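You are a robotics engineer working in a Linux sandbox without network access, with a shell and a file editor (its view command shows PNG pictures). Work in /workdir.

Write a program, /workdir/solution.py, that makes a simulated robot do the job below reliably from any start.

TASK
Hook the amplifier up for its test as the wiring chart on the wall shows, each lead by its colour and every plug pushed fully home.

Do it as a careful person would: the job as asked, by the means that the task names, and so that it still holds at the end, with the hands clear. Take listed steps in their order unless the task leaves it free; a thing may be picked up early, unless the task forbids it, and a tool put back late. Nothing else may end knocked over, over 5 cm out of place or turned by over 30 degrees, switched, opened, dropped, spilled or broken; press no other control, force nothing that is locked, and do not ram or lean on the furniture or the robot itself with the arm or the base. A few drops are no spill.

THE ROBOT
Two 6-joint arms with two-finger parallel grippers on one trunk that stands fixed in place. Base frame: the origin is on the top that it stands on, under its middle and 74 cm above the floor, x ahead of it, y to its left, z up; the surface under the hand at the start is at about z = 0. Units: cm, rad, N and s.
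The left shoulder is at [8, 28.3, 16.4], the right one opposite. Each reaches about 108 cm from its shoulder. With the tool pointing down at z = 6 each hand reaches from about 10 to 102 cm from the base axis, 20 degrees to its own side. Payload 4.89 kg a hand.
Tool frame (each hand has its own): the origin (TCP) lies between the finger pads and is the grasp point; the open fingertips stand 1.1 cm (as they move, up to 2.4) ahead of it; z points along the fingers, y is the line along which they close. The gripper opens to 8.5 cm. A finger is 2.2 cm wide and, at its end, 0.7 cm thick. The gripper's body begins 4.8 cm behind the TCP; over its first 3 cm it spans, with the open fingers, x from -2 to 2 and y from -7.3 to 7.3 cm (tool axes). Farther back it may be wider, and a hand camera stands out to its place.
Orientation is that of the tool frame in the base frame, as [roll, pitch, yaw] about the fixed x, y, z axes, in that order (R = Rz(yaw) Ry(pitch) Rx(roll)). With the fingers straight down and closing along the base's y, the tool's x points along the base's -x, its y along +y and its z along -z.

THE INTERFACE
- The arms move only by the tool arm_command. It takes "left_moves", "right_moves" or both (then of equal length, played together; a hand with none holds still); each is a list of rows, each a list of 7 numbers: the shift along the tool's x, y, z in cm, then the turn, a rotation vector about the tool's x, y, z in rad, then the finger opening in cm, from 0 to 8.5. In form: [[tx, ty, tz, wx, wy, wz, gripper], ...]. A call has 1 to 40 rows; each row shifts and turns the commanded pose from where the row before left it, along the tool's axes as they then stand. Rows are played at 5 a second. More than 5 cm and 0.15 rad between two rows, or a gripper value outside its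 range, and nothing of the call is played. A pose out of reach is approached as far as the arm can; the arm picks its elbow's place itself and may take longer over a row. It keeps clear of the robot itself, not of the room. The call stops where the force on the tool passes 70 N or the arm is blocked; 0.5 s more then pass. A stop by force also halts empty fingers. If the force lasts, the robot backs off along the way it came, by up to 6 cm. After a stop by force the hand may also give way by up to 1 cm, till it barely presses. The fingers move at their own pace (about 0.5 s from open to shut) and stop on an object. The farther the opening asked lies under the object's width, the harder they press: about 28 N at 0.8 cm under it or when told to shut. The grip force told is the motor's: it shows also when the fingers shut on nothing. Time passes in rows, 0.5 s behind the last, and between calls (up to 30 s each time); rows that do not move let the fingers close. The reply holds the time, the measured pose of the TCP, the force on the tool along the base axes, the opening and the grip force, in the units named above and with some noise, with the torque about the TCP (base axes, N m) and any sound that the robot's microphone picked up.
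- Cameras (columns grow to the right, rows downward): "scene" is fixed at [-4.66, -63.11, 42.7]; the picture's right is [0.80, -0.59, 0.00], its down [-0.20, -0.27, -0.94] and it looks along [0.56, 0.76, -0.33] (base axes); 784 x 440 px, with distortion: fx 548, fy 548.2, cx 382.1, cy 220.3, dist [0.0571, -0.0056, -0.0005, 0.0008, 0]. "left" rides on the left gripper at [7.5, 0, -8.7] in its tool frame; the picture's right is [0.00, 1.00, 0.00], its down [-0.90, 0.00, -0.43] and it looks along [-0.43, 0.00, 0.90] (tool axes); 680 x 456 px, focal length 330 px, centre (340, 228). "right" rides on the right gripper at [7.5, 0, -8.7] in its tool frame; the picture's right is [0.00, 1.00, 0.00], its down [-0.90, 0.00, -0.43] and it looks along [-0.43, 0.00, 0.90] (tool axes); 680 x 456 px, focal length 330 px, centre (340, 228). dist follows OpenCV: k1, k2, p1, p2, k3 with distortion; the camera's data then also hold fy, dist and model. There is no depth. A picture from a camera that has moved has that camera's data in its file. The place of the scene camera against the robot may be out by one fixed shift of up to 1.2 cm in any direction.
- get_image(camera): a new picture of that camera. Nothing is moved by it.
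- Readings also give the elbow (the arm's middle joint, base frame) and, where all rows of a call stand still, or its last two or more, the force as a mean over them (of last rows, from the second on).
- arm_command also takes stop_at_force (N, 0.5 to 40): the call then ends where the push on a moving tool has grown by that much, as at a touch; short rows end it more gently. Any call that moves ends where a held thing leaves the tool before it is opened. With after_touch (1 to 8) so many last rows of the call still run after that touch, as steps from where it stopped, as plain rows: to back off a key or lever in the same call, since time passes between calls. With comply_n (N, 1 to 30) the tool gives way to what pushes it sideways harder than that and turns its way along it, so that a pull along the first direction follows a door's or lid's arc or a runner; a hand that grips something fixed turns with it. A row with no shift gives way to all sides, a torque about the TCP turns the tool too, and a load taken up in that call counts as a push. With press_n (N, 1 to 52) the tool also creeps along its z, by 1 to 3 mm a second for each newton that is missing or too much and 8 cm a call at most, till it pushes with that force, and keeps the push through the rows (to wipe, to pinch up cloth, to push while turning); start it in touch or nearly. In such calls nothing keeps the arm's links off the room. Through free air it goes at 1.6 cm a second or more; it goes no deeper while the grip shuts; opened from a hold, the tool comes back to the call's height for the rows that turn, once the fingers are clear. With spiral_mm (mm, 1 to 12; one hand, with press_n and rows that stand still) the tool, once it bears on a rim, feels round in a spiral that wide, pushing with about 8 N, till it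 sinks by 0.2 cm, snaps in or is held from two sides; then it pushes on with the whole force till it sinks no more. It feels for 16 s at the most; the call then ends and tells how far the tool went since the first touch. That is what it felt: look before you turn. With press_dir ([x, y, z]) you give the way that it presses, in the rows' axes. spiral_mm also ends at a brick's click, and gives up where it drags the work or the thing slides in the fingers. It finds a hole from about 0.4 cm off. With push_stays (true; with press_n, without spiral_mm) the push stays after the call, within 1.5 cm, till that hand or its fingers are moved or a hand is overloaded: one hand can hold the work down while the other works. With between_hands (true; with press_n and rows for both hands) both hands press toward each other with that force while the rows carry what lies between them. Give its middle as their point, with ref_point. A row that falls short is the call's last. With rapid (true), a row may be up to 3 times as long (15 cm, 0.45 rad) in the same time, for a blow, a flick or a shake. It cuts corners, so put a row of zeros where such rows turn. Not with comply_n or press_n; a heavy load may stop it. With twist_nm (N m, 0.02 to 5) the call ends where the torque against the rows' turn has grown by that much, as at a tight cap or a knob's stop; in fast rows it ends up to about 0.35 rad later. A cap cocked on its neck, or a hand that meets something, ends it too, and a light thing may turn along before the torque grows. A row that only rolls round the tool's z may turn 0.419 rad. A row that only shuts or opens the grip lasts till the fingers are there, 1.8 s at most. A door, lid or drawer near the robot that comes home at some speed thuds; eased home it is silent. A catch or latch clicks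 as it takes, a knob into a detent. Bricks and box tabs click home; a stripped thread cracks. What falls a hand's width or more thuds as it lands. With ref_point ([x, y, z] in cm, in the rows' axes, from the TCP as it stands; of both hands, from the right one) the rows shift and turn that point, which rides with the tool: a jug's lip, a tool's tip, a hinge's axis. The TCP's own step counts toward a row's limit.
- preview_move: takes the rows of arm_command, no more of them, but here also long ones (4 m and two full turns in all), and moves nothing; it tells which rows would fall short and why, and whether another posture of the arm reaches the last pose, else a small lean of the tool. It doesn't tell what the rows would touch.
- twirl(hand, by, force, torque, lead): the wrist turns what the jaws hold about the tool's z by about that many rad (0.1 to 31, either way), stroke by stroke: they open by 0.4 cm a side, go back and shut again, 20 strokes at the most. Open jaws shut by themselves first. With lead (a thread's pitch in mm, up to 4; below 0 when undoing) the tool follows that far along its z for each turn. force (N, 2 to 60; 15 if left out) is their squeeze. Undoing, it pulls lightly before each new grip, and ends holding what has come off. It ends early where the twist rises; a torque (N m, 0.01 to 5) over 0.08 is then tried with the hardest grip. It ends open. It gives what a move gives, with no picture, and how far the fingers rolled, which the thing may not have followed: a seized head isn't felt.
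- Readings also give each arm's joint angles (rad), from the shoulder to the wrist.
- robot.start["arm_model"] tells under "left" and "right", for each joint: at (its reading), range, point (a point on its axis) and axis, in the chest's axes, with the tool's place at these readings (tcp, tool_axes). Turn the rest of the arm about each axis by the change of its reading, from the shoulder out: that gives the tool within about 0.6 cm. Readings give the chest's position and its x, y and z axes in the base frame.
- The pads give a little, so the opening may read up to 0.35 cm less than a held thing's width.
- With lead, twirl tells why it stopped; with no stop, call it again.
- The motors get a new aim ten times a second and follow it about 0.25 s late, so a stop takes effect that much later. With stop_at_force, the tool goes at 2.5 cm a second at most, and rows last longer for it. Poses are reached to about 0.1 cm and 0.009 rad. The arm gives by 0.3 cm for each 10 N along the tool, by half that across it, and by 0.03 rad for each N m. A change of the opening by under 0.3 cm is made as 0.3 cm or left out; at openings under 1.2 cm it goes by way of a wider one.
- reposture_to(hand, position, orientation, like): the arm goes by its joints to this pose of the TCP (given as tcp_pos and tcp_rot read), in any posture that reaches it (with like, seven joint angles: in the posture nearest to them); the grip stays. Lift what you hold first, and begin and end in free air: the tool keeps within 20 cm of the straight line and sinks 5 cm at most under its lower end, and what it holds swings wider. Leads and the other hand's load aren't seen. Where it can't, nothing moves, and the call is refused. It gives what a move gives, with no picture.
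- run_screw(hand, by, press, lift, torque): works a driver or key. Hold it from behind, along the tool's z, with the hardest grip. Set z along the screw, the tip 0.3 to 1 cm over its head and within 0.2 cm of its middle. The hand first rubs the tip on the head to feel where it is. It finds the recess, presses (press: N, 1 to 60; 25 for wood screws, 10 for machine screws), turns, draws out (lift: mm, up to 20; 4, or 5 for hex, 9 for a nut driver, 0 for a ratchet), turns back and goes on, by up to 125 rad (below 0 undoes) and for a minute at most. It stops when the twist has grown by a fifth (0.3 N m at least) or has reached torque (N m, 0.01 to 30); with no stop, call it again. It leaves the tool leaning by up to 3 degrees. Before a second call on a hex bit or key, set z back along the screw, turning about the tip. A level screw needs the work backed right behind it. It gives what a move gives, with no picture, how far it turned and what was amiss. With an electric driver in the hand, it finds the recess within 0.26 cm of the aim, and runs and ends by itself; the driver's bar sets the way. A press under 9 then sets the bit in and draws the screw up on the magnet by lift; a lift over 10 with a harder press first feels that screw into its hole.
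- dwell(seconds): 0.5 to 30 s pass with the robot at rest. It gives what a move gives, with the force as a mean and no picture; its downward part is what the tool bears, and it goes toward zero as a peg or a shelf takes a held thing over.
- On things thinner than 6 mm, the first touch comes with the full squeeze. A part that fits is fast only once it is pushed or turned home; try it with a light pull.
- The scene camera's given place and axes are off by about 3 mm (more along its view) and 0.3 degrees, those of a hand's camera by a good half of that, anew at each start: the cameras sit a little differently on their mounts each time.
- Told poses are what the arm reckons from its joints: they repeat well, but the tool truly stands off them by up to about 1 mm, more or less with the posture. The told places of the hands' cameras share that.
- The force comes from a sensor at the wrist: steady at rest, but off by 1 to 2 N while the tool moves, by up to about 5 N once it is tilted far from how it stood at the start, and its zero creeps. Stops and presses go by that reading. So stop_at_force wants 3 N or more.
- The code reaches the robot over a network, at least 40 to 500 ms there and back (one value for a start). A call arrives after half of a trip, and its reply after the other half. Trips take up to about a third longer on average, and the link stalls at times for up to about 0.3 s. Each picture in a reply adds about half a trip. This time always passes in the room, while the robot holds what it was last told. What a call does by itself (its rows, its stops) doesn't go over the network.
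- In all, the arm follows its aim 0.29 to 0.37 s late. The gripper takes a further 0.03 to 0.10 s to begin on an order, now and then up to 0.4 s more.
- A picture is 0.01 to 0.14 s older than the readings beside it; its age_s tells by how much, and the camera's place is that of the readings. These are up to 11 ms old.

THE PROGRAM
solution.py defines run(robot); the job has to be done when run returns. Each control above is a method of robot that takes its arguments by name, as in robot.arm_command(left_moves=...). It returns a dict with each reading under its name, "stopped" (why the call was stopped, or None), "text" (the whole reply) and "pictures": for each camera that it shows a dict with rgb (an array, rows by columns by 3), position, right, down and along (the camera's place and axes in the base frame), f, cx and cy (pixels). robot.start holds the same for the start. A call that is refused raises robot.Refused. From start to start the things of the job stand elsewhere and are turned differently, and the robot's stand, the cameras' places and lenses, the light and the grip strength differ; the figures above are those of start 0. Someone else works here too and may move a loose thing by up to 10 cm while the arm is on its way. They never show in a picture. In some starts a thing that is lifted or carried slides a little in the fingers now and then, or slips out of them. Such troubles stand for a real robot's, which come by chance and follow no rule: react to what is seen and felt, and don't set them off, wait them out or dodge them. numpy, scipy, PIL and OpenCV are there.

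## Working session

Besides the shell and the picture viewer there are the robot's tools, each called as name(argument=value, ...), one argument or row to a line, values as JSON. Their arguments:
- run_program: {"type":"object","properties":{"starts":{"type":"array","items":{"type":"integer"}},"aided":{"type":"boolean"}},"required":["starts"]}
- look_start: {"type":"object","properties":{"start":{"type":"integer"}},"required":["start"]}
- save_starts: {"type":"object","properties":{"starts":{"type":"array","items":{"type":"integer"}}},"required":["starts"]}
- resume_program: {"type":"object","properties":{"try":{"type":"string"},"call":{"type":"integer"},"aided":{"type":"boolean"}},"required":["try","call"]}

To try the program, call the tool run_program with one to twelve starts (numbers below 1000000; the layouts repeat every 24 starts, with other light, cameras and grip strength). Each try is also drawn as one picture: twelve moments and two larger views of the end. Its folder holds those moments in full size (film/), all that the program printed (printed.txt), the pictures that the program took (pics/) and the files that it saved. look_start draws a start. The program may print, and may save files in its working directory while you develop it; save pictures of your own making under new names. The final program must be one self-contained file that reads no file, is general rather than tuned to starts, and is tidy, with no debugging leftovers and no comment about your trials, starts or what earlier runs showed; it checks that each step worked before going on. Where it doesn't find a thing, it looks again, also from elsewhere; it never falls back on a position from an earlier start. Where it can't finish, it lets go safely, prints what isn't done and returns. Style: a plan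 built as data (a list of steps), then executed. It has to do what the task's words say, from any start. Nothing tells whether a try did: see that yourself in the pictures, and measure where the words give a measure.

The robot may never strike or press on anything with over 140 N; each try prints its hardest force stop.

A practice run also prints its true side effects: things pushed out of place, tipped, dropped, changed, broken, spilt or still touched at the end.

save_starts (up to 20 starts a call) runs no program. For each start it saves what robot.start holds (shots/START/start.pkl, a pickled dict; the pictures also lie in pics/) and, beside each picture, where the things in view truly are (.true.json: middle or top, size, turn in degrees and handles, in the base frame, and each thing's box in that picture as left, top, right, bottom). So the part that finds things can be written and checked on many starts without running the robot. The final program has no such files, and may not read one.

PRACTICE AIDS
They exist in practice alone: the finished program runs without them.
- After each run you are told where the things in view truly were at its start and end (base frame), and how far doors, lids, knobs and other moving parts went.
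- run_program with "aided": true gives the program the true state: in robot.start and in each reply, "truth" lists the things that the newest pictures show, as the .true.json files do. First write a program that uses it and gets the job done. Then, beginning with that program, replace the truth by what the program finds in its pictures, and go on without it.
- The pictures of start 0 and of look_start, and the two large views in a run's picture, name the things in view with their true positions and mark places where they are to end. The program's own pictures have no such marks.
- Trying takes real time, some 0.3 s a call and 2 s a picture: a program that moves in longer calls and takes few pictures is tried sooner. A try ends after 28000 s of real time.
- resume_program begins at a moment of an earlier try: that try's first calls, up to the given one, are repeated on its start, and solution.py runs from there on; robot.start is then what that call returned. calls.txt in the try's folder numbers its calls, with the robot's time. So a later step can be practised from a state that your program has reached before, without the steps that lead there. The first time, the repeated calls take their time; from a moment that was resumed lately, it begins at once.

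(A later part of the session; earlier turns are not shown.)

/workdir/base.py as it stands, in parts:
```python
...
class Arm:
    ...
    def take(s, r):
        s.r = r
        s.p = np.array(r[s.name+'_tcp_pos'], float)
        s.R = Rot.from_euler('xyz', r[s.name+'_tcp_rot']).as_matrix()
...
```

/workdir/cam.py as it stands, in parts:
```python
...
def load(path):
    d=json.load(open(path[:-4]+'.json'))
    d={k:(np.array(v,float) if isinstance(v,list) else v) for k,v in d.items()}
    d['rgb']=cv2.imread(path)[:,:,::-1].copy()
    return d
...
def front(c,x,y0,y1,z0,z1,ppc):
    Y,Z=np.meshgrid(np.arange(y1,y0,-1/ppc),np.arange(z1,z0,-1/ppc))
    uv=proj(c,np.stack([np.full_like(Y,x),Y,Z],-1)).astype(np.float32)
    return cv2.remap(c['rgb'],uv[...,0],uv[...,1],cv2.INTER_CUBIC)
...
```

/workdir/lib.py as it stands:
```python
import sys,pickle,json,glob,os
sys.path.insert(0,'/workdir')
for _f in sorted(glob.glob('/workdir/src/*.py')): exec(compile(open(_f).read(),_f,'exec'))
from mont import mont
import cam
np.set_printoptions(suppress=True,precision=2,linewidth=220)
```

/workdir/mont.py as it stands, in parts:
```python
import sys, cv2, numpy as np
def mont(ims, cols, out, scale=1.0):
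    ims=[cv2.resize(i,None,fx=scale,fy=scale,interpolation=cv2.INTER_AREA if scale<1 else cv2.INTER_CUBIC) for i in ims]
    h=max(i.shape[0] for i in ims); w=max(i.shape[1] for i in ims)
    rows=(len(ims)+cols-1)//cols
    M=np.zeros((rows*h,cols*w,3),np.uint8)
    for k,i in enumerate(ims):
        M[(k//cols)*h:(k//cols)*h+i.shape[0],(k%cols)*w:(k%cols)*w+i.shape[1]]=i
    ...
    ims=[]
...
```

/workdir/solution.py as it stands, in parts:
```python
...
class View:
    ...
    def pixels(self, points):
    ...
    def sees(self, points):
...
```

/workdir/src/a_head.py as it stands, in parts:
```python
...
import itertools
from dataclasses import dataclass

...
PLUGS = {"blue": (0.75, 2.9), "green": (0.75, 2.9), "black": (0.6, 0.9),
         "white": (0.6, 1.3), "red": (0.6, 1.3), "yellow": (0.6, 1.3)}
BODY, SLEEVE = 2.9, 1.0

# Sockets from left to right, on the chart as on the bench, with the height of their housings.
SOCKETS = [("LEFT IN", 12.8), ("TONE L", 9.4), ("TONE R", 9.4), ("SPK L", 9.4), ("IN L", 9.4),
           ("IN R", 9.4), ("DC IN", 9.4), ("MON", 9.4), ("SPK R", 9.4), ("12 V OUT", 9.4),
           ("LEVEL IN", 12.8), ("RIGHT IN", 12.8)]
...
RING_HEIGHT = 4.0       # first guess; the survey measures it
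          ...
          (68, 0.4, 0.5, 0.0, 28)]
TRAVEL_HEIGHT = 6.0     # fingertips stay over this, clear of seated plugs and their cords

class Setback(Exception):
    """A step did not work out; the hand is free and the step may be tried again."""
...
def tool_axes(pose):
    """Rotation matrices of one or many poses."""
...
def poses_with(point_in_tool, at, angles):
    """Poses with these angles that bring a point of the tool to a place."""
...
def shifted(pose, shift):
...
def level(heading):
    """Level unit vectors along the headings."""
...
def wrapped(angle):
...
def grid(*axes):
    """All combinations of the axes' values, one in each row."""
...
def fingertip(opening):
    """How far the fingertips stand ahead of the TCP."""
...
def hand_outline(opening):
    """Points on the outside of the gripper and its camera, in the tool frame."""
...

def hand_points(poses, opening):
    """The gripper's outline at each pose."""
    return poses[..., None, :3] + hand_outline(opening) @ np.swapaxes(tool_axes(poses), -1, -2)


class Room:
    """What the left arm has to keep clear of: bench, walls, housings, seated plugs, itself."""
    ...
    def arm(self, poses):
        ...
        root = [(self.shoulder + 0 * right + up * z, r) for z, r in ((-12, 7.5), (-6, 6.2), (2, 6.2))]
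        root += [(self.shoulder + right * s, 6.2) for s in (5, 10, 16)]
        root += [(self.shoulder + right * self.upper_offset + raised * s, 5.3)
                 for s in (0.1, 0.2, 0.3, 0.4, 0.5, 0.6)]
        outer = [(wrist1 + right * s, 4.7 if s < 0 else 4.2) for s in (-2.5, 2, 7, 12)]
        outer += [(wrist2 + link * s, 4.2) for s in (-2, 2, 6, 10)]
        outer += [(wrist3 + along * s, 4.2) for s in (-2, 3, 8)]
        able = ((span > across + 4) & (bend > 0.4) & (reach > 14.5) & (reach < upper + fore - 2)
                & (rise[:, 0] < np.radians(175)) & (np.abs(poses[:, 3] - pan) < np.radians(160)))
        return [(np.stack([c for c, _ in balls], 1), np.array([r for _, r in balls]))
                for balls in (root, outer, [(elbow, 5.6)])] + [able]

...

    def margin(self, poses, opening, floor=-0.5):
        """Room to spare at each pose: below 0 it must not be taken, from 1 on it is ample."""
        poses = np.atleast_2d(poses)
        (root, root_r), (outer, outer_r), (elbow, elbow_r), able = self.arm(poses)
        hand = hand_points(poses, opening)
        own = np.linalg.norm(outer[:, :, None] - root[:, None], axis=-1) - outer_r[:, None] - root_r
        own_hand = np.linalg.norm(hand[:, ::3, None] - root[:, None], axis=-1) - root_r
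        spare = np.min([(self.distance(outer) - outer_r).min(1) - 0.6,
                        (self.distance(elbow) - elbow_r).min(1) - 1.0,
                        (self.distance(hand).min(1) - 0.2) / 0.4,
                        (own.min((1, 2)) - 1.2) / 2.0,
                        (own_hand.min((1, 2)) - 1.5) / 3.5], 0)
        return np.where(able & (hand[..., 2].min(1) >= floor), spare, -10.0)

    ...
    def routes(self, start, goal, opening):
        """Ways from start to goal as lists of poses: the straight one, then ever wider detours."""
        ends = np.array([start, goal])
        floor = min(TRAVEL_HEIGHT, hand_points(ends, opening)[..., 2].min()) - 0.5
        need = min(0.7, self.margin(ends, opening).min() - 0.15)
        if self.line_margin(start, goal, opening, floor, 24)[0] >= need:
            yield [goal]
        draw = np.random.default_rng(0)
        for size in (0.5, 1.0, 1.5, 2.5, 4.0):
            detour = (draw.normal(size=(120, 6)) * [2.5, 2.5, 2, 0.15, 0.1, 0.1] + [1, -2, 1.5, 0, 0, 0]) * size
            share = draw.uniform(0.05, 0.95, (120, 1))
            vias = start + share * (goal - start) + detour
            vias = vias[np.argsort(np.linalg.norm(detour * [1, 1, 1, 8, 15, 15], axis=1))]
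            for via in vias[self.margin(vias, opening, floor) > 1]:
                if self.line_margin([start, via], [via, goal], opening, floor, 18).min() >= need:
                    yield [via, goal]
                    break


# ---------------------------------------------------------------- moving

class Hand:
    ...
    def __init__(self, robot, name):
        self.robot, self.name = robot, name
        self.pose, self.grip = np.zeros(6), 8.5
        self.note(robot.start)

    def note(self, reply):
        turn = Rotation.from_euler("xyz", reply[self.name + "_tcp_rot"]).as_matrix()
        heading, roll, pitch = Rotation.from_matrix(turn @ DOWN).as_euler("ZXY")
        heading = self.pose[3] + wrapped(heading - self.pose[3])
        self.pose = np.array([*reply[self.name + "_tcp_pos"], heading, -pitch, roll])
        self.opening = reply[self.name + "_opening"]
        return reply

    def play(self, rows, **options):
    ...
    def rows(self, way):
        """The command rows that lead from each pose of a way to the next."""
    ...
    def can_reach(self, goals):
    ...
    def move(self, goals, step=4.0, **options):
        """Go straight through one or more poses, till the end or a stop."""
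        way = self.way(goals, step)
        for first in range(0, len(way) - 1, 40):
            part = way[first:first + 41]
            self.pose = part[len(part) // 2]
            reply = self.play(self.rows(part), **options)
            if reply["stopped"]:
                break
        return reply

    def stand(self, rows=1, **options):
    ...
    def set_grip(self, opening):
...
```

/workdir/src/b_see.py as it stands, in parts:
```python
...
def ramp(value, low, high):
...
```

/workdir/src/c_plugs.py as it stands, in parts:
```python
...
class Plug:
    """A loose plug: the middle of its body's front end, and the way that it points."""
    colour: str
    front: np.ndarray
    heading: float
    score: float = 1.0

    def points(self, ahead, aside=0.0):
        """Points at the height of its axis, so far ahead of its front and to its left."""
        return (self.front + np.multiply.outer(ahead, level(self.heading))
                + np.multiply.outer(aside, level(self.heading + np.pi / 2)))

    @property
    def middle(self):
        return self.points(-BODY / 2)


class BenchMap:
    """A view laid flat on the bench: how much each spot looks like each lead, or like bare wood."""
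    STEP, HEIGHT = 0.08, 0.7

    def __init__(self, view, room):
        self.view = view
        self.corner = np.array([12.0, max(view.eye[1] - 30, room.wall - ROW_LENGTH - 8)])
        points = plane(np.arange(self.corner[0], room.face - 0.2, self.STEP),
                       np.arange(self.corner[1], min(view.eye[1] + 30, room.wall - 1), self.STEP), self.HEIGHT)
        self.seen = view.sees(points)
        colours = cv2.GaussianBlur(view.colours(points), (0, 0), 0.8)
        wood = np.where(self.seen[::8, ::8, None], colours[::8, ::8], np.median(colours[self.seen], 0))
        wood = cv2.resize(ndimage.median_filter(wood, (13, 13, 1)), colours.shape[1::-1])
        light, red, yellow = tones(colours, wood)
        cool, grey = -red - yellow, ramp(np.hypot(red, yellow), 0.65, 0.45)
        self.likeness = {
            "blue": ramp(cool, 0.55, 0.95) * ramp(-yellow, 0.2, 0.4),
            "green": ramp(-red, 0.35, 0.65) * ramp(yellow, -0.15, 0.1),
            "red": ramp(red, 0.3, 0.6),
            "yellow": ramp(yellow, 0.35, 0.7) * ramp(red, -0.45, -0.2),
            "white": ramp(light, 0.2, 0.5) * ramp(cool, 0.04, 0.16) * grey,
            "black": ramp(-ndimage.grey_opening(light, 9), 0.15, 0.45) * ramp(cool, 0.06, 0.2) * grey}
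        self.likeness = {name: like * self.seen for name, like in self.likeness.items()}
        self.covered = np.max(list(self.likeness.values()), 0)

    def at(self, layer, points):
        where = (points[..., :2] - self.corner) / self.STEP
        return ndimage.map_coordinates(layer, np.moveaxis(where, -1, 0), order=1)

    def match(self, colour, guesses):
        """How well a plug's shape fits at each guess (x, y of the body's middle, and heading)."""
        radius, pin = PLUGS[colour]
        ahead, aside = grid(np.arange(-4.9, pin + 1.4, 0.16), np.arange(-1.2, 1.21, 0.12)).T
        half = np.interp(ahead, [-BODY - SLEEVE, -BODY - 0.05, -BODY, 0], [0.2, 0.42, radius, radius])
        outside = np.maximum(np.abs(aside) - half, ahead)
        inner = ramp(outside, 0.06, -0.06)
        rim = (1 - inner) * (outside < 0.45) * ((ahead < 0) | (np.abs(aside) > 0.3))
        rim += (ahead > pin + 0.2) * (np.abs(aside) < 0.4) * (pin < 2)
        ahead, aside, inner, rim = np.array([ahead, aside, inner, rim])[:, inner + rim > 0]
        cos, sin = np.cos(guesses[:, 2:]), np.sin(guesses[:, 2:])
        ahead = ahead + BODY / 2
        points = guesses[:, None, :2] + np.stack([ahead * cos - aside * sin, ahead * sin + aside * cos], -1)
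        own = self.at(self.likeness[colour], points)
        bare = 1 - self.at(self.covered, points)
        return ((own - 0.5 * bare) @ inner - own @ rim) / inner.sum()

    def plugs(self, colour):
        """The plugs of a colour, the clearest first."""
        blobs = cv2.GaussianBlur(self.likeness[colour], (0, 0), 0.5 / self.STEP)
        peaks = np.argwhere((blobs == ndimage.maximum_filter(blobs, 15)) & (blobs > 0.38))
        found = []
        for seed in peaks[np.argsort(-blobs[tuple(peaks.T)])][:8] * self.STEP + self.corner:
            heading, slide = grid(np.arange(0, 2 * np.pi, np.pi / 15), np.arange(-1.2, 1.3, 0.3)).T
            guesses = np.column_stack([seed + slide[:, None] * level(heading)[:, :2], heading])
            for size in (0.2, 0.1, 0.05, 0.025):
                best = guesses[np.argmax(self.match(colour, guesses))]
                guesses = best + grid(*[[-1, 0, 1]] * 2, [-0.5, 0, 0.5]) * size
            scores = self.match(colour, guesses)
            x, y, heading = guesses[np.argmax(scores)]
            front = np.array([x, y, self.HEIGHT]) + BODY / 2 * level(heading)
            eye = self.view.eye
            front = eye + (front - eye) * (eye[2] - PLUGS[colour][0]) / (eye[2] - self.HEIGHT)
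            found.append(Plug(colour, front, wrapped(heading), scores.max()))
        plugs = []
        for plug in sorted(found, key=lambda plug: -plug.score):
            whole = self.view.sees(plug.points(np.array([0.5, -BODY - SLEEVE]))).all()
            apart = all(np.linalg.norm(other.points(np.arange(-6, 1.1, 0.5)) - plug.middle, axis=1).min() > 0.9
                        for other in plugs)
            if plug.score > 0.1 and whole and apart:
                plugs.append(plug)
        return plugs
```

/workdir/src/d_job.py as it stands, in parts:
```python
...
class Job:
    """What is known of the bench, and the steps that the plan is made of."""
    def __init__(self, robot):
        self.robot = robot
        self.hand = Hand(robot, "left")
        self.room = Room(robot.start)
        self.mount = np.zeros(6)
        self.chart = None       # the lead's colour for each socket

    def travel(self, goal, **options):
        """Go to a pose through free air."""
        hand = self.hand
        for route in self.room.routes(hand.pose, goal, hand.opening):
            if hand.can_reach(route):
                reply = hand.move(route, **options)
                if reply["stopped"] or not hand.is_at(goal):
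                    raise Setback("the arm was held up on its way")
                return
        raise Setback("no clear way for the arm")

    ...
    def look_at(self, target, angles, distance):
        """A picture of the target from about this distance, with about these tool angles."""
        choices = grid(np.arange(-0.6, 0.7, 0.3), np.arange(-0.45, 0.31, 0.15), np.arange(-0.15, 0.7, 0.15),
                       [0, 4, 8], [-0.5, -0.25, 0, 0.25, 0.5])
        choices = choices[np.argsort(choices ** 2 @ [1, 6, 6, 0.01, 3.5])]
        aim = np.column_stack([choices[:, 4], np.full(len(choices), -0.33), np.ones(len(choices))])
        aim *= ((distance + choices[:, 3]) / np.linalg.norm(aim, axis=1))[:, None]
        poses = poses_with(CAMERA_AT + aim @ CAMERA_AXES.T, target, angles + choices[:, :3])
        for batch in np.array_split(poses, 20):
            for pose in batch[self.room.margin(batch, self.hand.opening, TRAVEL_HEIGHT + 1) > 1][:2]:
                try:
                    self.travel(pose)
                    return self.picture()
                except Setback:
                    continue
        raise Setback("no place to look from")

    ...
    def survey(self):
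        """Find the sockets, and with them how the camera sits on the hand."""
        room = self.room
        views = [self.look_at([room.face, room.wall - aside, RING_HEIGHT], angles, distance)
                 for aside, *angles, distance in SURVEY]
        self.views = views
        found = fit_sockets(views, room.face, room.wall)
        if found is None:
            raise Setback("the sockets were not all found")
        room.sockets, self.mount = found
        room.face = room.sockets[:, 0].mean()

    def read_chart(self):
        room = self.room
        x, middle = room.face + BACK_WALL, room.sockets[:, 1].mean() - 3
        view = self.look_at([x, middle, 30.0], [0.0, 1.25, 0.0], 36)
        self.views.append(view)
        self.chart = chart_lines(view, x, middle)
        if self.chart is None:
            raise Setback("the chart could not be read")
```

```bash
cd /workdir; python - <<'E'
s=open('src/a_head.py').read()
# outline instead of opening
s=s.replace('''def hand_points(poses, opening):
    """The gripper's outline at each pose."""
    return poses[..., None, :3] + hand_outline(opening) @ np.swapaxes(tool_axes(poses), -1, -2)
''','''def placed(outline, poses):
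    """Points of the tool frame in the base frame, at each pose."""
    return poses[..., None, :3] + outline @ np.swapaxes(tool_axes(poses), -1, -2)
''')
a=s.index("    def margin(self"); b=s.index("# ---------------------------------------------------------------- moving")
part=s[a:b].replace("hand_points(poses, opening)","placed(outline, poses)").replace("hand_points(ends, opening)","placed(outline, ends)").replace("opening","outline")
s=s[:a]+part+s[b:]
s=s.replace("(np.abs(poses[:, 3] - pan) < np.radians(160)))","(np.abs(poses[:, 3]) < 2.75))")
s=s.replace("        heading = self.pose[3] + wrapped(heading - self.pose[3])\n","")
s=s.replace("        self.pose, self.grip = np.zeros(6), 8.5\n","        self.grip = 8.5\n")
s=s.replace('''            part = way[first:first + 41]
            self.pose = part[len(part) // 2]
            reply = self.play(self.rows(part), **options)
''','''            reply = self.play(self.rows(way[first:first + 41]), **options)
''')
s=s.replace('''TRAVEL_HEIGHT = 6.0 ''','''TIP_HEIGHT = 0.13       # of the fingertips over the bench at a grasp
SLACK = 1.1             # the fingers open by so much more than a plug is thick
TRAVEL_HEIGHT = 6.0 ''')
open('src/a_head.py','w').write(s)
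E
cat > src/c_plugs2.py <<'E'


# ---------------------------------------------------------------- choosing a hold

@dataclass
class Hold:
    """A way to take a plug and to set it down again, in a socket or on the bench."""
    plug: Plug
    take: np.ndarray        # the pose at which the fingers shut
    front: np.ndarray       # the front of the plug's body in the tool frame
    cost: float
    leave: np.ndarray = None    # the pose at which they open

    def outline(self):
        """The gripper with the plug's pin."""
        radius, pin = PLUGS[self.plug.colour]
        tip = self.front + pin * np.array([-np.cos(self.take[4]), 0, np.sin(self.take[4])])
        return np.vstack([hand_outline(2 * radius), tip])


def raised(pose, outline):
    """The pose moved straight up to the height of travel."""
    lowest = placed(outline, pose)[..., 2].min(-1)
    return shifted(pose, np.multiply.outer(np.maximum(TRAVEL_HEIGHT + 0.5 - lowest, 0), [0, 0, 1]))


def holds_on(plug, room, bench):
    """The ways in which the arm can take a plug, the best first."""
    radius = PLUGS[plug.colour][0]
    outline = hand_outline(2 * radius + SLACK)
    askew, tilt, roll, back = grid(np.arange(-3, 4) * 0.17, np.arange(-7, 8) * 0.085,
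                                   np.arange(-1, 3) * 0.085, [1.5, 1.9, 2.3]).T
    angles = np.column_stack([wrapped(plug.heading + askew), tilt, roll])
    poses = poses_with(np.zeros(3), plug.points(-back), angles)
    along = tool_axes(poses)[:, :, 2]
    depth = (placed(outline, poses)[..., 2].min(1) - TIP_HEIGHT) / along[:, 2]
    poses = shifted(poses, -depth[:, None] * along)
    fronts = np.column_stack([-back * np.cos(tilt), 0 * back, depth + back * np.sin(tilt)])

    body = back[:, None] - np.arange(0.05, BODY, 0.1)
    on_pads = ((np.abs(body * np.cos(tilt[:, None])) < 1.1)
               & (depth[:, None] + body * np.sin(tilt[:, None]) < fingertip(2 * radius) - 0.12))
    pinched = 0.1 * on_pads.sum(1)
    cost = (4 * askew ** 2 + 3 * (tilt - 0.1) ** 2 + 12 * roll ** 2 + 0.8 * (2.2 - pinched)
            + 0.5 * np.abs(back - 1.9))
    for each in np.unique(back):
        cost[back == each] += 6 * bench.clutter(plug, each)
    usable = np.flatnonzero(pinched >= 0.7)
    spare = np.minimum(room.margin(poses[usable], outline), room.margin(raised(poses[usable], outline), outline))
    cost[usable] += 1.5 * ramp(spare, 1, 0)
    return [Hold(plug, poses[i], fronts[i], cost[i]) for i in sorted(usable[spare > 0], key=cost.__getitem__)]


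def into_socket(holds, room, socket):
    """Those of the holds that can bring the plug into a socket, the best first."""
    radius, pin = PLUGS[holds[0].plug.colour]
    outline = hand_outline(2 * radius + SLACK)
    rolls = np.arange(0, 0.62, 0.06)
    fitting, tried = [], {}
    for hold in holds[:400]:
        key = tuple(hold.front.round(1))
        if key not in tried:
            home = poses_with(hold.front, room.sockets[socket], grid([0], [hold.take[4]], rolls))
            before = shifted(home, [-pin - 1, 0, 0])
            spare = np.min([room.margin(p, outline) for p in (home, before, raised(before, outline))], 0)
            cost = np.where(spare > 0, 1.5 * ramp(spare, 1, 0) + rolls, np.inf)
            tried[key] = home[np.argmin(cost)], cost.min()
        home, cost = tried[key]
        if np.isfinite(cost):
            fitting.append(replace(hold, leave=home, cost=hold.cost + cost))
    return sorted(fitting, key=lambda hold: hold.cost)


def onto_bench(holds, room, bench):
    """Those of the holds that can lay the plug in a free and handy place, the best first."""
    plug = holds[0].plug
    radius, pin = PLUGS[plug.colour]
    outline = hand_outline(2 * radius + SLACK)
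    x, y = grid(np.arange(room.face - 17, room.face - pin - 1.4), plug.front[1] + np.arange(-20, 13)).T
    fronts = np.column_stack([x, y, np.full(len(x), radius)])
    around = fronts[:, None] + grid(np.arange(-4.5, 1.1, 0.5), np.arange(-2.6, 2.7, 0.2), [0])
    crowded = bench.at(np.maximum(bench.covered, ~bench.seen), around, 1.0).mean(1)
    awkward = ramp(room.margin(poses_with([-1.9, 0, 2.1], fronts, grid([0], [0.1], [0]) + 0 * fronts), outline), 1.5, -3)
    way = np.linalg.norm(fronts - plug.front, axis=1)
    merit = 12 * crowded + 3 * awkward + 0.04 * way + 2 * (way < 3)
    spots = np.argsort(merit)[:25]
    fitting = []
    for hold in holds[:40]:
        spot, heading = grid(spots, [0, 0.5 * hold.take[3], hold.take[3]]).T
        spot = spot.astype(int)
        angles = np.column_stack([heading, np.full((len(spot), 2), [hold.take[4], 0])])
        laid = poses_with(hold.front, fronts[spot] + [0, 0, 0.1], angles)
        spare = np.minimum(room.margin(laid, outline), room.margin(raised(laid, outline), outline))
        cost = np.where(spare > 0, merit[spot] + 1.5 * ramp(spare, 1, 0) + np.abs(heading), np.inf)
        if np.isfinite(cost.min()):
            fitting.append(replace(hold, leave=laid[np.argmin(cost)], cost=hold.cost + cost.min()))
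    return sorted(fitting, key=lambda hold: hold.cost)
E
sed -i 's/from dataclasses import dataclass/from dataclasses import dataclass, replace/' src/a_head.py
python - <<'E'
s=open('/workdir/src/c_plugs.py').read()
s=s.replace('''    def at(self, layer, points):
        where = (points[..., :2] - self.corner) / self.STEP
        return ndimage.map_coordinates(layer, np.moveaxis(where, -1, 0), order=1)
''','''    def at(self, layer, points, outside=0.0):
        where = (points[..., :2] - self.corner) / self.STEP
        return ndimage.map_coordinates(layer, np.moveaxis(where, -1, 0), order=1, cval=outside)

    def clutter(self, plug, back):
        """How much else lies where the fingers would close on a plug: about 1 for a cord right through."""
        radius = PLUGS[plug.colour][0]
        ahead, aside = grid(np.arange(-1.2, 1.21, 0.1) - back, np.arange(-2.2, 2.21, 0.1)).T
        points = plug.points(ahead, aside)
        foreign = np.max([self.at(like, points) * ((name != plug.colour) | (np.abs(aside) > radius + 0.35))
                          for name, like in self.likeness.items()], 0)
        return foreign @ ramp(np.abs(aside) - radius - SLACK / 2, 0.9, 0.3) / 100
''')
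open('/workdir/src/c_plugs.py','w').write(s)
E
sed -i 's/self.room.routes(hand.pose, goal, hand.opening)/self.room.routes(hand.pose, goal, hand_outline(hand.opening))/; s/self.room.margin(batch, self.hand.opening,/self.room.margin(batch, hand_outline(self.hand.opening),/' src/d_job.py
cat > /tmp/gp.py <<'E'
exec(open("/workdir/lib.py").read())
import time
class B:
    def clutter(s,p,b): return 0
W={0:54.2,1:64.1,2:59.1,3:54.2,4:59.1,5:54.2,6:59.1,7:68.9,8:54.2,9:64.1,10:59.1,11:59.1,12:54.2,13:64.1,14:54.2,15:54.2,16:59.1,17:59.1,18:59.1,19:59.1,20:54.2,21:54.2,22:59.1,23:59.1}
ws=np.cumsum([7.3,8.4,5,6.8,4.8,4.8,4.8,4.8,4.8,7.4,9,9.4])
CH=dict(blue=(0,3),white=(1,4),red=(2,5),black=(6,9),yellow=(7,10),green=(8,11))
for s in range(24):
    st=pickle.load(open(f'shots/{s}/start.pkl','rb')); room=Room(st); room.wall=W[s]+0.75; room.face=42.4 if s in (5,9,12,13,15,20,22) else 47.4
    room.sockets=np.column_stack([np.full(12,room.face),room.wall-ws,np.full(12,4.)])
    T={}
    for f in glob.glob(f'shots/{s}/pics/*.true.json'):
        for o in json.load(open(f))['things']:
            if o['name'].endswith(' plug'): T[(o['name'],tuple(o['centre']))]=o
    line=f'{s:2d} '
    for o in T.values():
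        c=o['name'].split()[0]
        if c not in PLUGS: continue
        pin=PLUGS[c][1]; h=np.radians(o['yaw']-90); fr=np.array(o['centre'])+level(h)*((3.9+pin)/2-pin)
        t=time.time(); H=holds_on(Plug(c,fr,h),room,B()); 
        r=[(into_socket(H,room,k) or [None])[0] if H else None for k in CH[c]]; t=time.time()-t
        if not H or any(x is None or x.cost>1.2 for x in r):
            line+=f"\n   {c} x{fr[0]:.0f} y{fr[1]:.0f} w{room.wall-fr[1]:.0f} h{np.degrees(h):.0f}: "+(f"best {H[0].cost:.1f} {np.degrees(H[0].take[3:]).round()}" if H else 'NONE')+' | '+' '.join('--' if x is None else f'{x.cost:.1f}{np.degrees(x.take[3:]).round()}r{np.degrees(x.leave[5]):.0f}' for x in r)
    print(line)
print(t)
E
python /tmp/gp.py
```

```text
 0 
   blue x34 y33 w22 h-1: best 0.1 [-1.  0.  0.] | 1.3[9. 5. 5.]r28 0.8[9. 5. 5.]r0
   white x39 y48 w7 h37: best 2.5 [66. 24.  0.] | 2.6[66. 24.  0.]r7 2.5[66. 24.  0.]r0
   white x42 y44 w11 h37: best 1.2 [47. 19.  0.] | 1.3[47. 19.  0.]r7 1.2[47. 19.  0.]r0
 1 
 2 
   white x43 y49 w11 h-34: best 1.3 [-34.   0.  10.] | 2.6[-15.  24.   0.]r0 2.5[-15.  24.   0.]r0
 3 
   white x36 y44 w11 h15: best 1.8 [25. 10.  5.] | 2.0[25. 10.  5.]r10 1.8[25. 10.  5.]r0
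 4 
   white x38 y52 w8 h-35: best 1.4 [-35.   0.  10.] | 2.6[-16.  10.   5.]r0 2.6[-16.  10.   5.]r0
 5 
   white x37 y50 w5 h17: NONE | -- --
   white x36 y44 w11 h13: best 1.6 [13.  5.  5.] | 2.0[13.  5.  5.]r7 1.9[13.  5.  5.]r0
 6 
   white x41 y52 w8 h-10: best 1.7 [-0. 15.  5.] | 1.7[-0. 15.  5.]r0 1.7[-0. 15.  5.]r0
 7 
 8 
 9 
   white x34 y58 w7 h-22: best 0.6 [-32.   0.  10.] | 2.4[-32.   0.  10.]r0 2.4[-32.   0.  10.]r0
10 
   white x31 y45 w15 h-29: best 0.2 [-29.   0.  -5.] | 1.4[-48.   5.  -5.]r3 1.4[-48.   5.  -5.]r0
11 
12 
   white x38 y49 w6 h-2: NONE | -- --
   white x38 y44 w11 h-2: best 2.4 [ 8. 10.  5.] | 2.5[ 8. 10.  5.]r7 2.4[ 8. 10.  5.]r0
13 
14 
   white x41 y48 w7 h-26: NONE | -- --
   white x39 y44 w11 h-26: best 3.0 [-55. -24.   0.] | -- --
15 
   white x36 y50 w5 h18: NONE | -- --
   white x38 y46 w9 h18: best 2.5 [37. 15.  5.] | 2.6[37. 15.  5.]r7 2.5[37. 15.  5.]r0
16 
   blue x33 y31 w29 h-8: best 0.1 [-8.  0.  0.] | 1.2[2. 5. 5.]r21 0.9[2. 5. 5.]r0
17 
   blue x34 y39 w21 h15: best 0.1 [15.  0.  0.] | 1.3[15.  5. 10.]r21 0.9[15.  5. 10.]r0
18 
19 
20 
   white x38 y42 w13 h-2: best 1.2 [-12.   0.  10.] | 1.8[ 8. 10.  5.]r7 1.7[ 8. 10.  5.]r0
21 
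   white x35 y44 w11 h36: best 1.2 [46. 10.  5.] | 1.5[46. 10.  5.]r10 1.3[46. 10.  5.]r0
22 
   white x34 y54 w6 h-26: best 1.2 [-26.   0.  10.] | -- --
23 
0.19191384315490723
```

```bash
cd /workdir; python - <<'E'
s=open('src/c_plugs2.py').read()
a=s.index("def holds_on("); b=s.index("def into_socket(")
new='''def holds_on(plug, room, bench):
    """The ways in which the arm can take a plug, the best first."""
    holds = []
    for askew in (0.0, 0.2, -0.2, 0.4, -0.4, 0.6, -0.6, 0.8, -0.8):
        if sum(hold.cost < 0.5 + 3 * askew ** 2 and hold.take[4] > 0 for hold in holds) < 3:
            holds += holds_askew(plug, room, bench, askew)
    return sorted(holds, key=lambda hold: hold.cost)


def holds_askew(plug, room, bench, askew):
    """Holds with the hand turned against the plug; the shutting fingers turn it straight."""
    radius = PLUGS[plug.colour][0]
    opening = 2 * radius / np.cos(askew) + 2.2 * np.tan(abs(askew)) + SLACK
    outline = hand_outline(opening)
    tilt, roll, back = grid(np.arange(-8, 9) * 0.085, np.arange(-1, 4) * 0.075, [1.5, 1.9, 2.3]).T
    angles = np.column_stack([np.full(len(tilt), wrapped(plug.heading + askew)), tilt, roll])
    poses = poses_with(np.zeros(3), plug.points(-back), angles)
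    along = tool_axes(poses)[:, :, 2]
    depth = (placed(outline, poses)[..., 2].min(1) - TIP_HEIGHT) / along[:, 2]
    poses = shifted(poses, -depth[:, None] * along)
    fronts = np.column_stack([-back * np.cos(tilt), 0 * back, depth + back * np.sin(tilt)])

    body = back[:, None] - np.arange(0.05, BODY, 0.1)
    on_pads = ((np.abs(body * np.cos(tilt[:, None])) < 1.1)
               & (depth[:, None] + body * np.sin(tilt[:, None]) < fingertip(2 * radius) - 0.12))
    pinched = 0.1 * on_pads.sum(1)
    cost = (3 * askew ** 2 + 3 * (tilt - 0.1) ** 2 + 12 * roll ** 2 + 0.8 * (2.2 - pinched)
            + 0.5 * np.abs(back - 1.9))
    for each in np.unique(back):
        cost[back == each] += 6 * bench.clutter(plug, each, askew, opening)
    usable = np.flatnonzero(pinched >= 0.5)
    spare = np.minimum(room.margin(poses[usable], outline), room.margin(raised(poses[usable], outline), outline))
    cost[usable] += 1.5 * ramp(spare, 1, 0)
    return [Hold(plug, poses[i], opening, fronts[i], cost[i]) for i in usable[spare > 0]]


'''
s=s[:a]+new+s[b:]
s=s.replace("    front: np.ndarray       # the front of","    opening: float          # of the fingers till then\n    front: np.ndarray       # the front of")
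open('src/c_plugs2.py','w').write(s)
s=open('src/c_plugs.py').read()
a=s.index("    def clutter("); b=s.index("    def match(")
s=s[:a]+'''    def clutter(self, plug, back, askew, opening):
        """How much else lies where the fingers would shut on a plug: about 1 for a cord right through."""
        across, along = grid(np.arange(-3.5, 3.51, 0.1), np.arange(-1.2, 1.21, 0.1)).T
        ahead = along * np.cos(askew) - across * np.sin(askew) - back
        aside = along * np.sin(askew) + across * np.cos(askew)
        points, own = plug.points(ahead, aside), np.abs(aside) < PLUGS[plug.colour][0] + 0.35
        foreign = np.max([self.at(like, points) * ~(own & (name == plug.colour))
                          for name, like in self.likeness.items()], 0)
        return foreign @ ramp(np.abs(across) - opening / 2, 0.9, 0.3) / 100

'''+s[b:]
open('src/c_plugs.py','w').write(s)
E
sed -i 's/def clutter(s,p,b)/def clutter(s,*a)/; s/x.cost>1.2/x.cost>2.2/' /tmp/gp.py; python /tmp/gp.py | grep -v '^ \?[0-9]* $'
```

```text
   white x39 y48 w7 h37: best 2.2 [71. 24.  0.] | 2.3[71. 24.  0.]r7 2.2[71. 24.  0.]r0
   white x37 y50 w5 h17: best 4.5 [63. 24.  9.] | 5.4[63. 19.  4.]r31 4.6[63. 24.  9.]r0
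   white x34 y58 w7 h-22: best 0.6 [-33.   0.   9.] | 2.9[-33.   0.   9.]r0 2.9[-33.   0.   9.]r0
   white x38 y49 w6 h-2: best 5.1 [44. 19.  9.] | 5.8[44. 19.  9.]r21 5.5[44. 19.  9.]r0
   white x38 y44 w11 h-2: best 2.3 [ 9. 10.  4.] | 2.4[ 9. 10.  4.]r7 2.3[ 9. 10.  4.]r0
   white x41 y48 w7 h-26: best 4.7 [-72. -29.   9.] | -- --
   white x39 y44 w11 h-26: best 2.5 [-60. -24.   0.] | 4.2[20. 15.  9.]r7 4.0[20. 15.  9.]r0
   white x36 y50 w5 h18: best 4.2 [64. 24.  9.] | 4.9[64. 19.  4.]r28 4.3[64. 24.  9.]r0
   white x38 y46 w9 h18: best 2.1 [52. 15.  0.] | 2.2[52. 15.  0.]r7 2.1[52. 15.  0.]r0
   white x34 y54 w6 h-26: best 1.4 [-26.  -5.   9.] | -- --
0.1741783618927002
```

```bash
cd /workdir; python - <<'E'
s=open('src/c_plugs.py').read()
s=s.replace('''@dataclass
class Plug:''','''@dataclass(eq=False)
class Plug:''')
s=s.replace("    score: float = 1.0\n","    score: float = 1.0\n    bench: object = None    # the map in which it was seen\n")
s=s.replace("wrapped(heading), scores.max()))","wrapped(heading), scores.max(), self))")
s=s.replace('''    STEP, HEIGHT = 0.08, 0.7

    def __init__(self, view, room):
        self.view = view
''','''    STEP = 0.08

    def __init__(self, view, room, height=0.7):
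        self.view, self.height = view, height
''').replace("self.HEIGHT","self.height")
open('src/c_plugs.py','w').write(s)
s=open('src/c_plugs2.py').read()
s=s.replace("def holds_on(plug, room, bench)","def holds_on(plug, room)").replace("holds_askew(plug, room, bench, askew)","holds_askew(plug, room, askew)").replace("6 * bench.clutter","6 * plug.bench.clutter")
s=s.replace("def onto_bench(holds, room, bench)","def onto_bench(holds, room)").replace("    plug = holds[0].plug\n","    plug, bench = holds[0].plug, holds[0].plug.bench\n")
open('src/c_plugs2.py','w').write(s)

s=open('src/d_job.py').read()
s=s.replace('''        self.chart = None       # the lead's colour for each socket
''','''        self.chart = None       # the lead's colour for each socket
        self.loose = {colour: [] for colour in PLUGS}
        self.setbacks = [0] * len(SOCKETS)
''')
s=s.replace('''    def travel(self, goal, **options):
        """Go to a pose through free air."""
        hand = self.hand
        for route in self.room.routes(hand.pose, goal, hand_outline(hand.opening)):''','''    def travel(self, goal, outline=None, **options):
        """Go to a pose through free air."""
        hand = self.hand
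        outline = hand_outline(hand.opening) if outline is None else outline
        for route in self.room.routes(hand.pose, goal, outline):''')
s=s.replace("        self.views = views\n","").replace("        self.views.append(view)\n","")
s+='''
    # Loose plugs

    def scan(self, x, y, distance):
        """Look straight down at a place and note the loose plugs in sight."""
        bench = BenchMap(self.look_at([x, y, 0.0], [0.0, -0.1, 0.0], distance), self.room)
        for colour, known in self.loose.items():
            seated = [self.room.sockets[i] - [2, 0, 0] for i, c in self.room.seated.items() if c == colour]
            shown = [plug for plug in bench.plugs(colour) if plug.score > 0.42 and all(
                np.linalg.norm(bench.view.pixels(at) - bench.view.pixels(plug.middle)) > 25 for at in seated)]
            hidden = [plug for plug in known if not bench.view.sees(plug.points(np.array([1.0, -5.0]))).all()
                      and all(np.linalg.norm(plug.middle - other.middle) > 3 for other in shown)]
            self.loose[colour] = (shown + hidden)[:2 - len(seated)]
        return bench

    def missing(self):
        """The colours of which a loose plug's place is not known."""
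        seated = list(self.room.seated.values())
        return [colour for colour, known in self.loose.items() if len(known) + seated.count(colour) < 2]

    def find_plugs(self):
        """Look the bench over, nearest places first, till every loose plug has been seen."""
        room = self.room
        for back, distance in ((15, 34), (9, 24), (21, 28)):
            ys = room.sockets[0, 1] - np.arange(10, 75, distance * 0.75)
            for y in sorted(ys, key=lambda y: abs(y - self.hand.pose[1])):
                if not self.missing():
                    return
                self.scan(room.face - back, y, distance)

    def best_hold(self, plug, socket):
        """The best hold for bringing a plug to a socket, or for laying it handier; None if there is none."""
        holds = holds_on(plug, self.room)
        if not holds:
            return []
        direct = into_socket(holds, self.room, socket)
        if direct and direct[0].cost < holds[0].cost + 3:
            return direct
        aside = [replace(hold, cost=hold.cost + 1) for hold in onto_bench(holds, self.room)]
        return sorted(direct + aside, key=lambda hold: hold.cost)

    def hindrance(self, plug, socket):
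        """How much the cord would be in the way afterwards, with this plug in this socket."""
        room, colour = self.room, plug.colour
        here = room.sockets[socket]
        twin = next(i for i, c in enumerate(self.chart) if c == colour and i != socket)
        there = room.sockets[twin]
        share = np.linspace(0, np.pi if twin in room.seated else 1.0, 30)
        depth = 0.5 * (CORD - 0.57 * abs(there[1] - here[1]))
        cord = np.column_stack([room.face - 2 - depth * np.sin(share) ** 0.6,
                                here[1] + (there[1] - here[1]) * (1 - np.cos(share)) / 2])
        others = [other for c, known in self.loose.items() for other in known if other is not plug]
        cost = sum(2.5 * ramp(np.linalg.norm(cord - other.middle[:2], axis=1).min(), 3.2, 1.6) for other in others)
        for partner in others:
            if partner.colour == colour:
                side = np.sign(here[1] - there[1])
                cost += 2.0 * (side * (plug.middle[1] - partner.middle[1]) < 0)
                cost += 3.0 * ramp(side * (here[1] - partner.middle[1]), 6, 0) + 1.0
        return cost

    def rank(self, sockets):
        """(cost, socket, plug) for the loose plugs that could go into these sockets, the best first."""
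        choices = []
        for socket in sockets:
            for plug in self.loose[self.chart[socket]]:
                holds = self.best_hold(plug, socket)
                if holds:
                    cost = holds[0].cost + self.hindrance(plug, socket) + 3 * self.setbacks[socket]
                    choices.append((cost, socket, plug))
        return sorted(choices, key=lambda choice: choice[0])

    # Handling

    def rise(self, outline=None, **options):
        outline = hand_outline(self.hand.opening) if outline is None else outline
        return self.hand.move(raised(self.hand.pose, outline), 2.0, **options)

    def holding(self, hold):
        return abs(self.hand.opening - 2 * PLUGS[hold.plug.colour][0]) < 0.15

    def take(self, holds):
        """Take the plug with the first of the holds that the arm can carry out."""
        hand = self.hand
        for hold in holds[:6]:
            above = raised(hold.take, hand_outline(hold.opening))
            if hand.can_reach([above, hold.take]):
                break
        else:
            raise Setback("the plug is out of reach")
        hand.grip = hold.opening
        self.travel(above)
        reply = hand.move(hold.take, 0.5, stop_at_force=8)
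        if hand.pose[2] > hold.take[2] + 0.25:
            self.rise()
            raise Setback("something is in the fingers' way")
        hand.set_grip(0.0)
        if not self.holding(hold):
            hand.set_grip(hold.opening)
            self.rise()
            raise Setback("the fingers did not shut on the plug alone")
        return hold

    def carry(self, hold, goal):
        """Lift the plug and bring it down to a pose, stopping if its cord catches."""
        outline = hold.outline()
        self.rise(outline, stop_at_force=TUG)
        self.travel(raised(goal, outline), outline, stop_at_force=TUG)
        self.hand.move(goal, 1.0, stop_at_force=TUG)
        if not self.holding(hold):
            raise Setback("the plug slipped out of the fingers")

    def let_go(self, hold):
        self.hand.set_grip(2 * PLUGS[hold.plug.colour][0] + SLACK)
        self.rise()

    def depth(self, hold, socket):
        """How far the body of the held plug still stands off the socket."""
        return self.room.sockets[socket, 0] - placed(hold.front[None], self.hand.pose)[0, 0]

    def push_home(self, hold, socket):
        """Feel for the hole and push till the plug snaps in."""
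        hand, pin = self.hand, PLUGS[hold.plug.colour][1]
        for force, spiral in ((20, 6), (28, 9)):
            ahead = tool_axes(hand.pose)[0].tolist()
            reply = hand.stand(5, press_n=force, spiral_mm=spiral, press_dir=ahead)
            if "snap" in reply["text"] and self.depth(hold, socket) < 0.5:
                return
            if self.depth(hold, socket) > pin - 0.4:
                hand.move(shifted(hold.leave, [-pin - 0.6, 0, 0]), 0.5)
        raise Setback("the plug did not go in")

    def connect(self, socket, plug):
        """Bring a plug into a socket, or at least to a handier place."""
        room, hand = self.room, self.hand
        self.scan(*plug.middle[:2], 24)
        near = [p for p in self.loose[plug.colour] if np.linalg.norm(p.middle - plug.middle) < 2]
        if not near:
            return
        holds = self.best_hold(near[0], socket)
        if not holds:
            raise Setback("the plug is out of reach")
        hold = self.take(holds)
        self.loose[plug.colour].remove(near[0])
        pin = PLUGS[plug.colour][1]
        try:
            if hold.leave[2] < RING_HEIGHT:
                self.carry(hold, hold.leave)
            else:
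                self.carry(hold, shifted(hold.leave, [-pin - 0.6, 0, 0]))
                self.push_home(hold, socket)
                room.seated[socket] = plug.colour
        except Setback:
            if self.holding(hold):
                hand.move(shifted(hand.pose, [-self.depth(hold, socket) * 0 - 1.0, 0, 0]), 0.5)
                self.carry(hold, shifted(hold.take, [0, 0, 0.1]))
            raise
        finally:
            self.let_go(hold)
            self.loose[plug.colour].clear()

    def hook_up(self):
        for _ in range(40):
            sockets = [i for i in range(len(SOCKETS)) if i not in self.room.seated and self.setbacks[i] < 4]
            if not sockets:
                return
            self.find_plugs()
            choices = self.rank(sockets)
            if not choices:
                return
            cost, socket, plug = choices[0]
            try:
                self.connect(socket, plug)
            except Setback as setback:
                print(f"{SOCKETS[socket][0]}: {setback}")
                self.setbacks[socket] += 1
'''
open('src/d_job.py','w').write(s)
s=open('src/a_head.py').read()
s=s.replace("BODY, SLEEVE = 2.9, 1.0\n","BODY, SLEEVE, CORD = 2.9, 1.0, 40.0\n").replace("TIP_HEIGHT = 0.13 ","TUG = 10.0              # N; a carried plug's cord has caught\nTIP_HEIGHT = 0.13 ")
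open('src/a_head.py','w').write(s)
E
cat > dev.py <<'E'


# ---- dev harness
import pickle, time, functools, re, traceback
np.set_printoptions(suppress=True,precision=2,linewidth=200)
LOG=open('log.txt','w'); SHORT=[]
def log(*a): print(*a,file=LOG,flush=True)
class Spy:
    def __init__(s,robot): s.r=robot; s.n=0; s.pics=[]; s.truth=None; s.t=0
    def __getattr__(s,k):
        v=getattr(s.r,k)
        if not callable(v) or k=='Refused': return v
        def f(**kw):
            t=time.time(); r=v(**kw); s.n+=1
            if 'truth' in r: s.truth=r['truth']
            if k=='get_image': s.pics.append((s.n,r['pictures'][kw['camera']],r.get('truth'))); log(f'  [{s.n}] pic')
            elif k=='preview_move':
                if 'short' in r['text']: log(f'  [{s.n}] preview',r['text'][:160])
            else:
                s.t=r['time']; o={a:b for a,b in kw.items() if 'moves' not in a and a!='press_dir'}
                extra=[l for l in r['text'].split('\n') if re.match('heard|the left tool went|left_mean',l)]
                log(f"  [{s.n}] t={r['time']:.0f} ({time.time()-t:.0f}) n={len(kw.get('left_moves',[]))}",o or '',np.array(r['left_tcp_pos']),'F',r['left_force'],'o',r['left_opening'],(r['stopped'] or '')[:90],*extra)
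            return r
        return f
def spy(cls,name,pre=None,post=None):
    g=getattr(cls,name)
    @functools.wraps(g)
    def f(self,*a,**k):
        if pre: pre(self,*a)
        try: r=g(self,*a,**k)
        except Setback as e:
            log('!!',name,e); raise
        if post: post(self,r,*a)
        return r
    setattr(cls,name,f)
def pl(p): return f'{p.colour}({p.front[0]:.1f},{p.front[1]:.1f},{np.degrees(p.heading):.0f};{p.score:.2f})'
spy(Job,'rank',post=lambda j,r,*a:log('rank',' '.join(f'{c:.1f}:{s}{p.colour[:3]}{p.front[1]:.0f}' for c,s,p in r[:8])))
spy(Job,'scan',post=lambda j,r,*a:log('loose',' '.join(pl(p) for k in j.loose.values() for p in k if p.bench is r)))
spy(Job,'connect',pre=lambda j,s,p:log(f'== connect {s} {SOCKETS[s][0]} {pl(p)} after call {j.robot.n}'))
spy(Job,'take',pre=lambda j,h:log('take',pl(h[0].plug),'cost %.1f'%h[0].cost,'clutter %.2f'%h[0].plug.bench.clutter(h[0].plug,1.9,0,2.4),'ang',np.degrees(h[0].take[3:]),'front',h[0].front,'leave',h[0].leave))
def _ph(j,r,h,s): log('home: depth %.2f'%j.depth(h,s),'off',j.hand.pose-h.leave); SHORT.append(f'{s}:{j.depth(h,s):.2f}')
spy(Job,'push_home',post=_ph)
spy(Job,'survey',post=lambda j,r:log('survey',j.room.wall,j.room.sockets[[0,-1]].ravel(),j.mount))

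def run(robot):
    r=Spy(robot); job=Job(r); t=time.time()
    try:
        for f in (job.park,job.find_bench,job.survey,job.read_chart,job.hook_up): f()
        for w in (15,40,65): job.look_at([job.room.face-8,job.room.wall-w,2],[0,0.1,0],30)
    except Exception: print(traceback.format_exc()[-700:])
    print('seated',len(job.room.seated),' '.join(SHORT),'real %.0f'%(time.time()-t))
    pickle.dump(dict(log=r.pics,mount=job.mount,sockets=job.room.sockets,face=job.room.face,wall=job.room.wall),open('run.pkl','wb'))
E
cat > mk.sh <<'E'
cat /workdir/src/*.py /workdir/${1:-dev.py} > /workdir/solution.py && cd /tmp && python -c "import ast;ast.parse(open('/workdir/solution.py').read())"
E
sh mk.sh
```

```text
(no output)
```

run_program(
  starts=[0,7],
  aided=true,
)

```text
start 0: the program ran to its end; ended at 852 s after 635 calls; force stops 0; side effects: none; picture: runs/009_start0/film.png
truly, at the start (base frame, cm): blue patch lead middle [21.3, 30.9, 0.3]; blue plug middle [33.3, 33.2, 0.8], turned 89.0 degrees; blue plug middle [33.2, 28.4, 0.8], turned 89.0 degrees; white patch lead middle [30.3, 39.3, 0.3]; white plug middle [38.2, 47.3, 0.6], turned 127.0 degrees; white plug middle [41.1, 43.4, 0.6], turned 127.0 degrees; red patch lead middle [28.9, 3.6, 0.3]; red plug middle [38.0, 10.4, 0.6], turned 115.0 degrees; red plug middle [40.0, 6.1, 0.6], turned 115.0 degrees; black patch lead middle [30.7, 21.6, 0.3]; black plug middle [41.6, 24.2, 0.6], turned 91.0 degrees; black plug middle [41.6, 19.4, 0.6], turned 91.0 degrees; yellow patch lead middle [25.2, -23.1, 0.3]; yellow plug middle [35.1, -17.3, 0.6], turned 108.0 degrees; yellow plug middle [36.6, -21.8, 0.6], turned 108.0 degrees; green patch lead middle [29.7, -6.9, 0.3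]
truly, at the end (base frame, cm): blue patch lead middle [36.1, 37.7, 2.1]; blue plug middle [47.0, 47.7, 4.0], turned 90.0 degrees; blue plug middle [47.0, 27.5, 4.0], turned 90.0 degrees; white patch lead middle [40.8, 38.0, 3.4]; white plug middle [46.2, 22.7, 4.0], turned 90.0 degrees; red patch lead middle [35.2, 14.9, 1.0]; red plug middle [43.8, 16.1, 0.6], turned 82.0 degrees; red plug middle [46.2, 17.9, 4.0], turned 89.0 degrees; black patch lead middle [35.7, 4.8, 1.7]; black plug middle [45.9, 13.0, 3.9], turned 92.0 degrees; black plug middle [46.0, -3.9, 4.0], turned 89.0 degrees; yellow patch lead middle [39.3, -2.4, 4.1]; yellow plug middle [46.2, 8.3, 4.0], turned 90.0 degrees; yellow plug middle [46.2, -12.9, 4.0], turned 89.0 degrees; green patch lead middle [37.7, -10.4, 2.2]; green plug middle [47.0, 3.5, 4.0], turned 90.0 degrees
MON: the arm was held up on its way
MON: the plug did not go in
TONE R: something is in the fingers' way
MON: the fingers did not shut on the plug alone
TONE R: something is in the fingers' way
TONE R: something is in the fingers' way
TONE R: something is in the fingers' way
seated 10 8:-0.09 9:-0.14 6:-0.29 10:-0.07 11:-0.36 4:-0.00 5:-0.14 0:-0.08 3:-0.11 7:-0.28 real 1167

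start 7: the program ran to its end; ended at 1343 s after 579 calls; force stops 0; side effects: none; picture: runs/009_start7/film.png
truly, at the start (base frame, cm): blue patch lead middle [28.8, 55.3, 0.8]; blue plug middle [40.6, 52.0, 0.8], turned 62.0 degrees; blue plug middle [38.3, 47.8, 0.8], turned 62.0 degrees; white patch lead middle [19.3, 56.8, 0.3]; white plug middle [30.3, 59.6, 0.6], turned 92.0 degrees; white plug middle [30.5, 54.8, 0.6], turned 92.0 degrees; red patch lead middle [28.9, 23.2, 0.3]; red plug middle [39.2, 28.2, 0.6], turned 104.0 degrees; red plug middle [40.3, 23.5, 0.6], turned 104.0 degrees; black patch lead middle [29.3, 39.6, 0.3]; black plug middle [40.5, 39.7, 0.6], turned 78.0 degrees; black plug middle [39.5, 35.0, 0.6], turned 78.0 degrees; yellow patch lead middle [18.3, 4.4, 0.4]; yellow plug middle [29.6, 4.2, 0.6], turned 78.0 degrees; yellow plug middle [28.7, -0.4, 0.6], turned 76.0 degrees; green patch lead middle [26.8, 8.8, 0.3]
truly, at the end (base frame, cm): white patch lead middle [35.8, 47.4, 2.3]; red patch lead middle [32.1, 40.2, 1.5]; red plug middle [25.8, 24.5, 0.6], turned -14.0 degrees; black patch lead middle [37.9, 20.1, 2.5]; black plug middle [45.6, 11.2, 4.1], turned 87.0 degrees; black plug middle [45.9, 28.0, 4.0], turned 92.0 degrees; yellow patch lead middle [36.2, 12.5, 2.0]; yellow plug middle [46.1, 23.3, 4.0], turned 91.0 degrees; yellow plug middle [46.2, 2.1, 4.0], turned 90.0 degrees; green patch lead middle [35.6, 11.8, 2.1]; green plug middle [45.4, 18.4, 4.0], turned 91.0 degrees; green plug middle [43.8, -1.0, 0.8], turned 104.0 degrees; rocker block middle [41.4, -23.0, 1.0], turned -94.0 degrees; heat sink middle [33.9, -27.0, 2.5], turned -87.0 degrees; clamp nut middle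 [40.9, -31.0, 0.5], turned -87.0 degrees; clamp bar middle [49.4, -32.7, 1.9], turned -90.0 degrees
SPK R: the arm was held up on its way
RIGHT IN: the arm was held up on its way
12 V OUT: the plug did not go in
MON: the arm was held up on its way
RIGHT IN: the arm was held up on its way
SPK R: the fingers did not shut on the plug alone
IN L: the plug did not go in
SPK R: the fingers did not shut on the plug alone
DC IN: the plug did not go in
IN R: something is in the fingers' way
12 V OUT: the plug did not go in
IN R: something is in the fingers' way
12 V OUT: the plug did not go in
12 V OUT: the arm was held up on its way
IN R: something is in the fingers' way
RIGHT IN: the fingers did not shut on the plug alone
IN R: something is in the fingers' way
SPK R: the fingers did not shut on the plug alone
RIGHT IN: the fingers did not shut on the plug alone
seated 8 3:-0.15 2:-0.13 10:-0.02 7:-0.04 0:-0.09 4:-0.10 1:0.01 6:-0.07 real 1846
```

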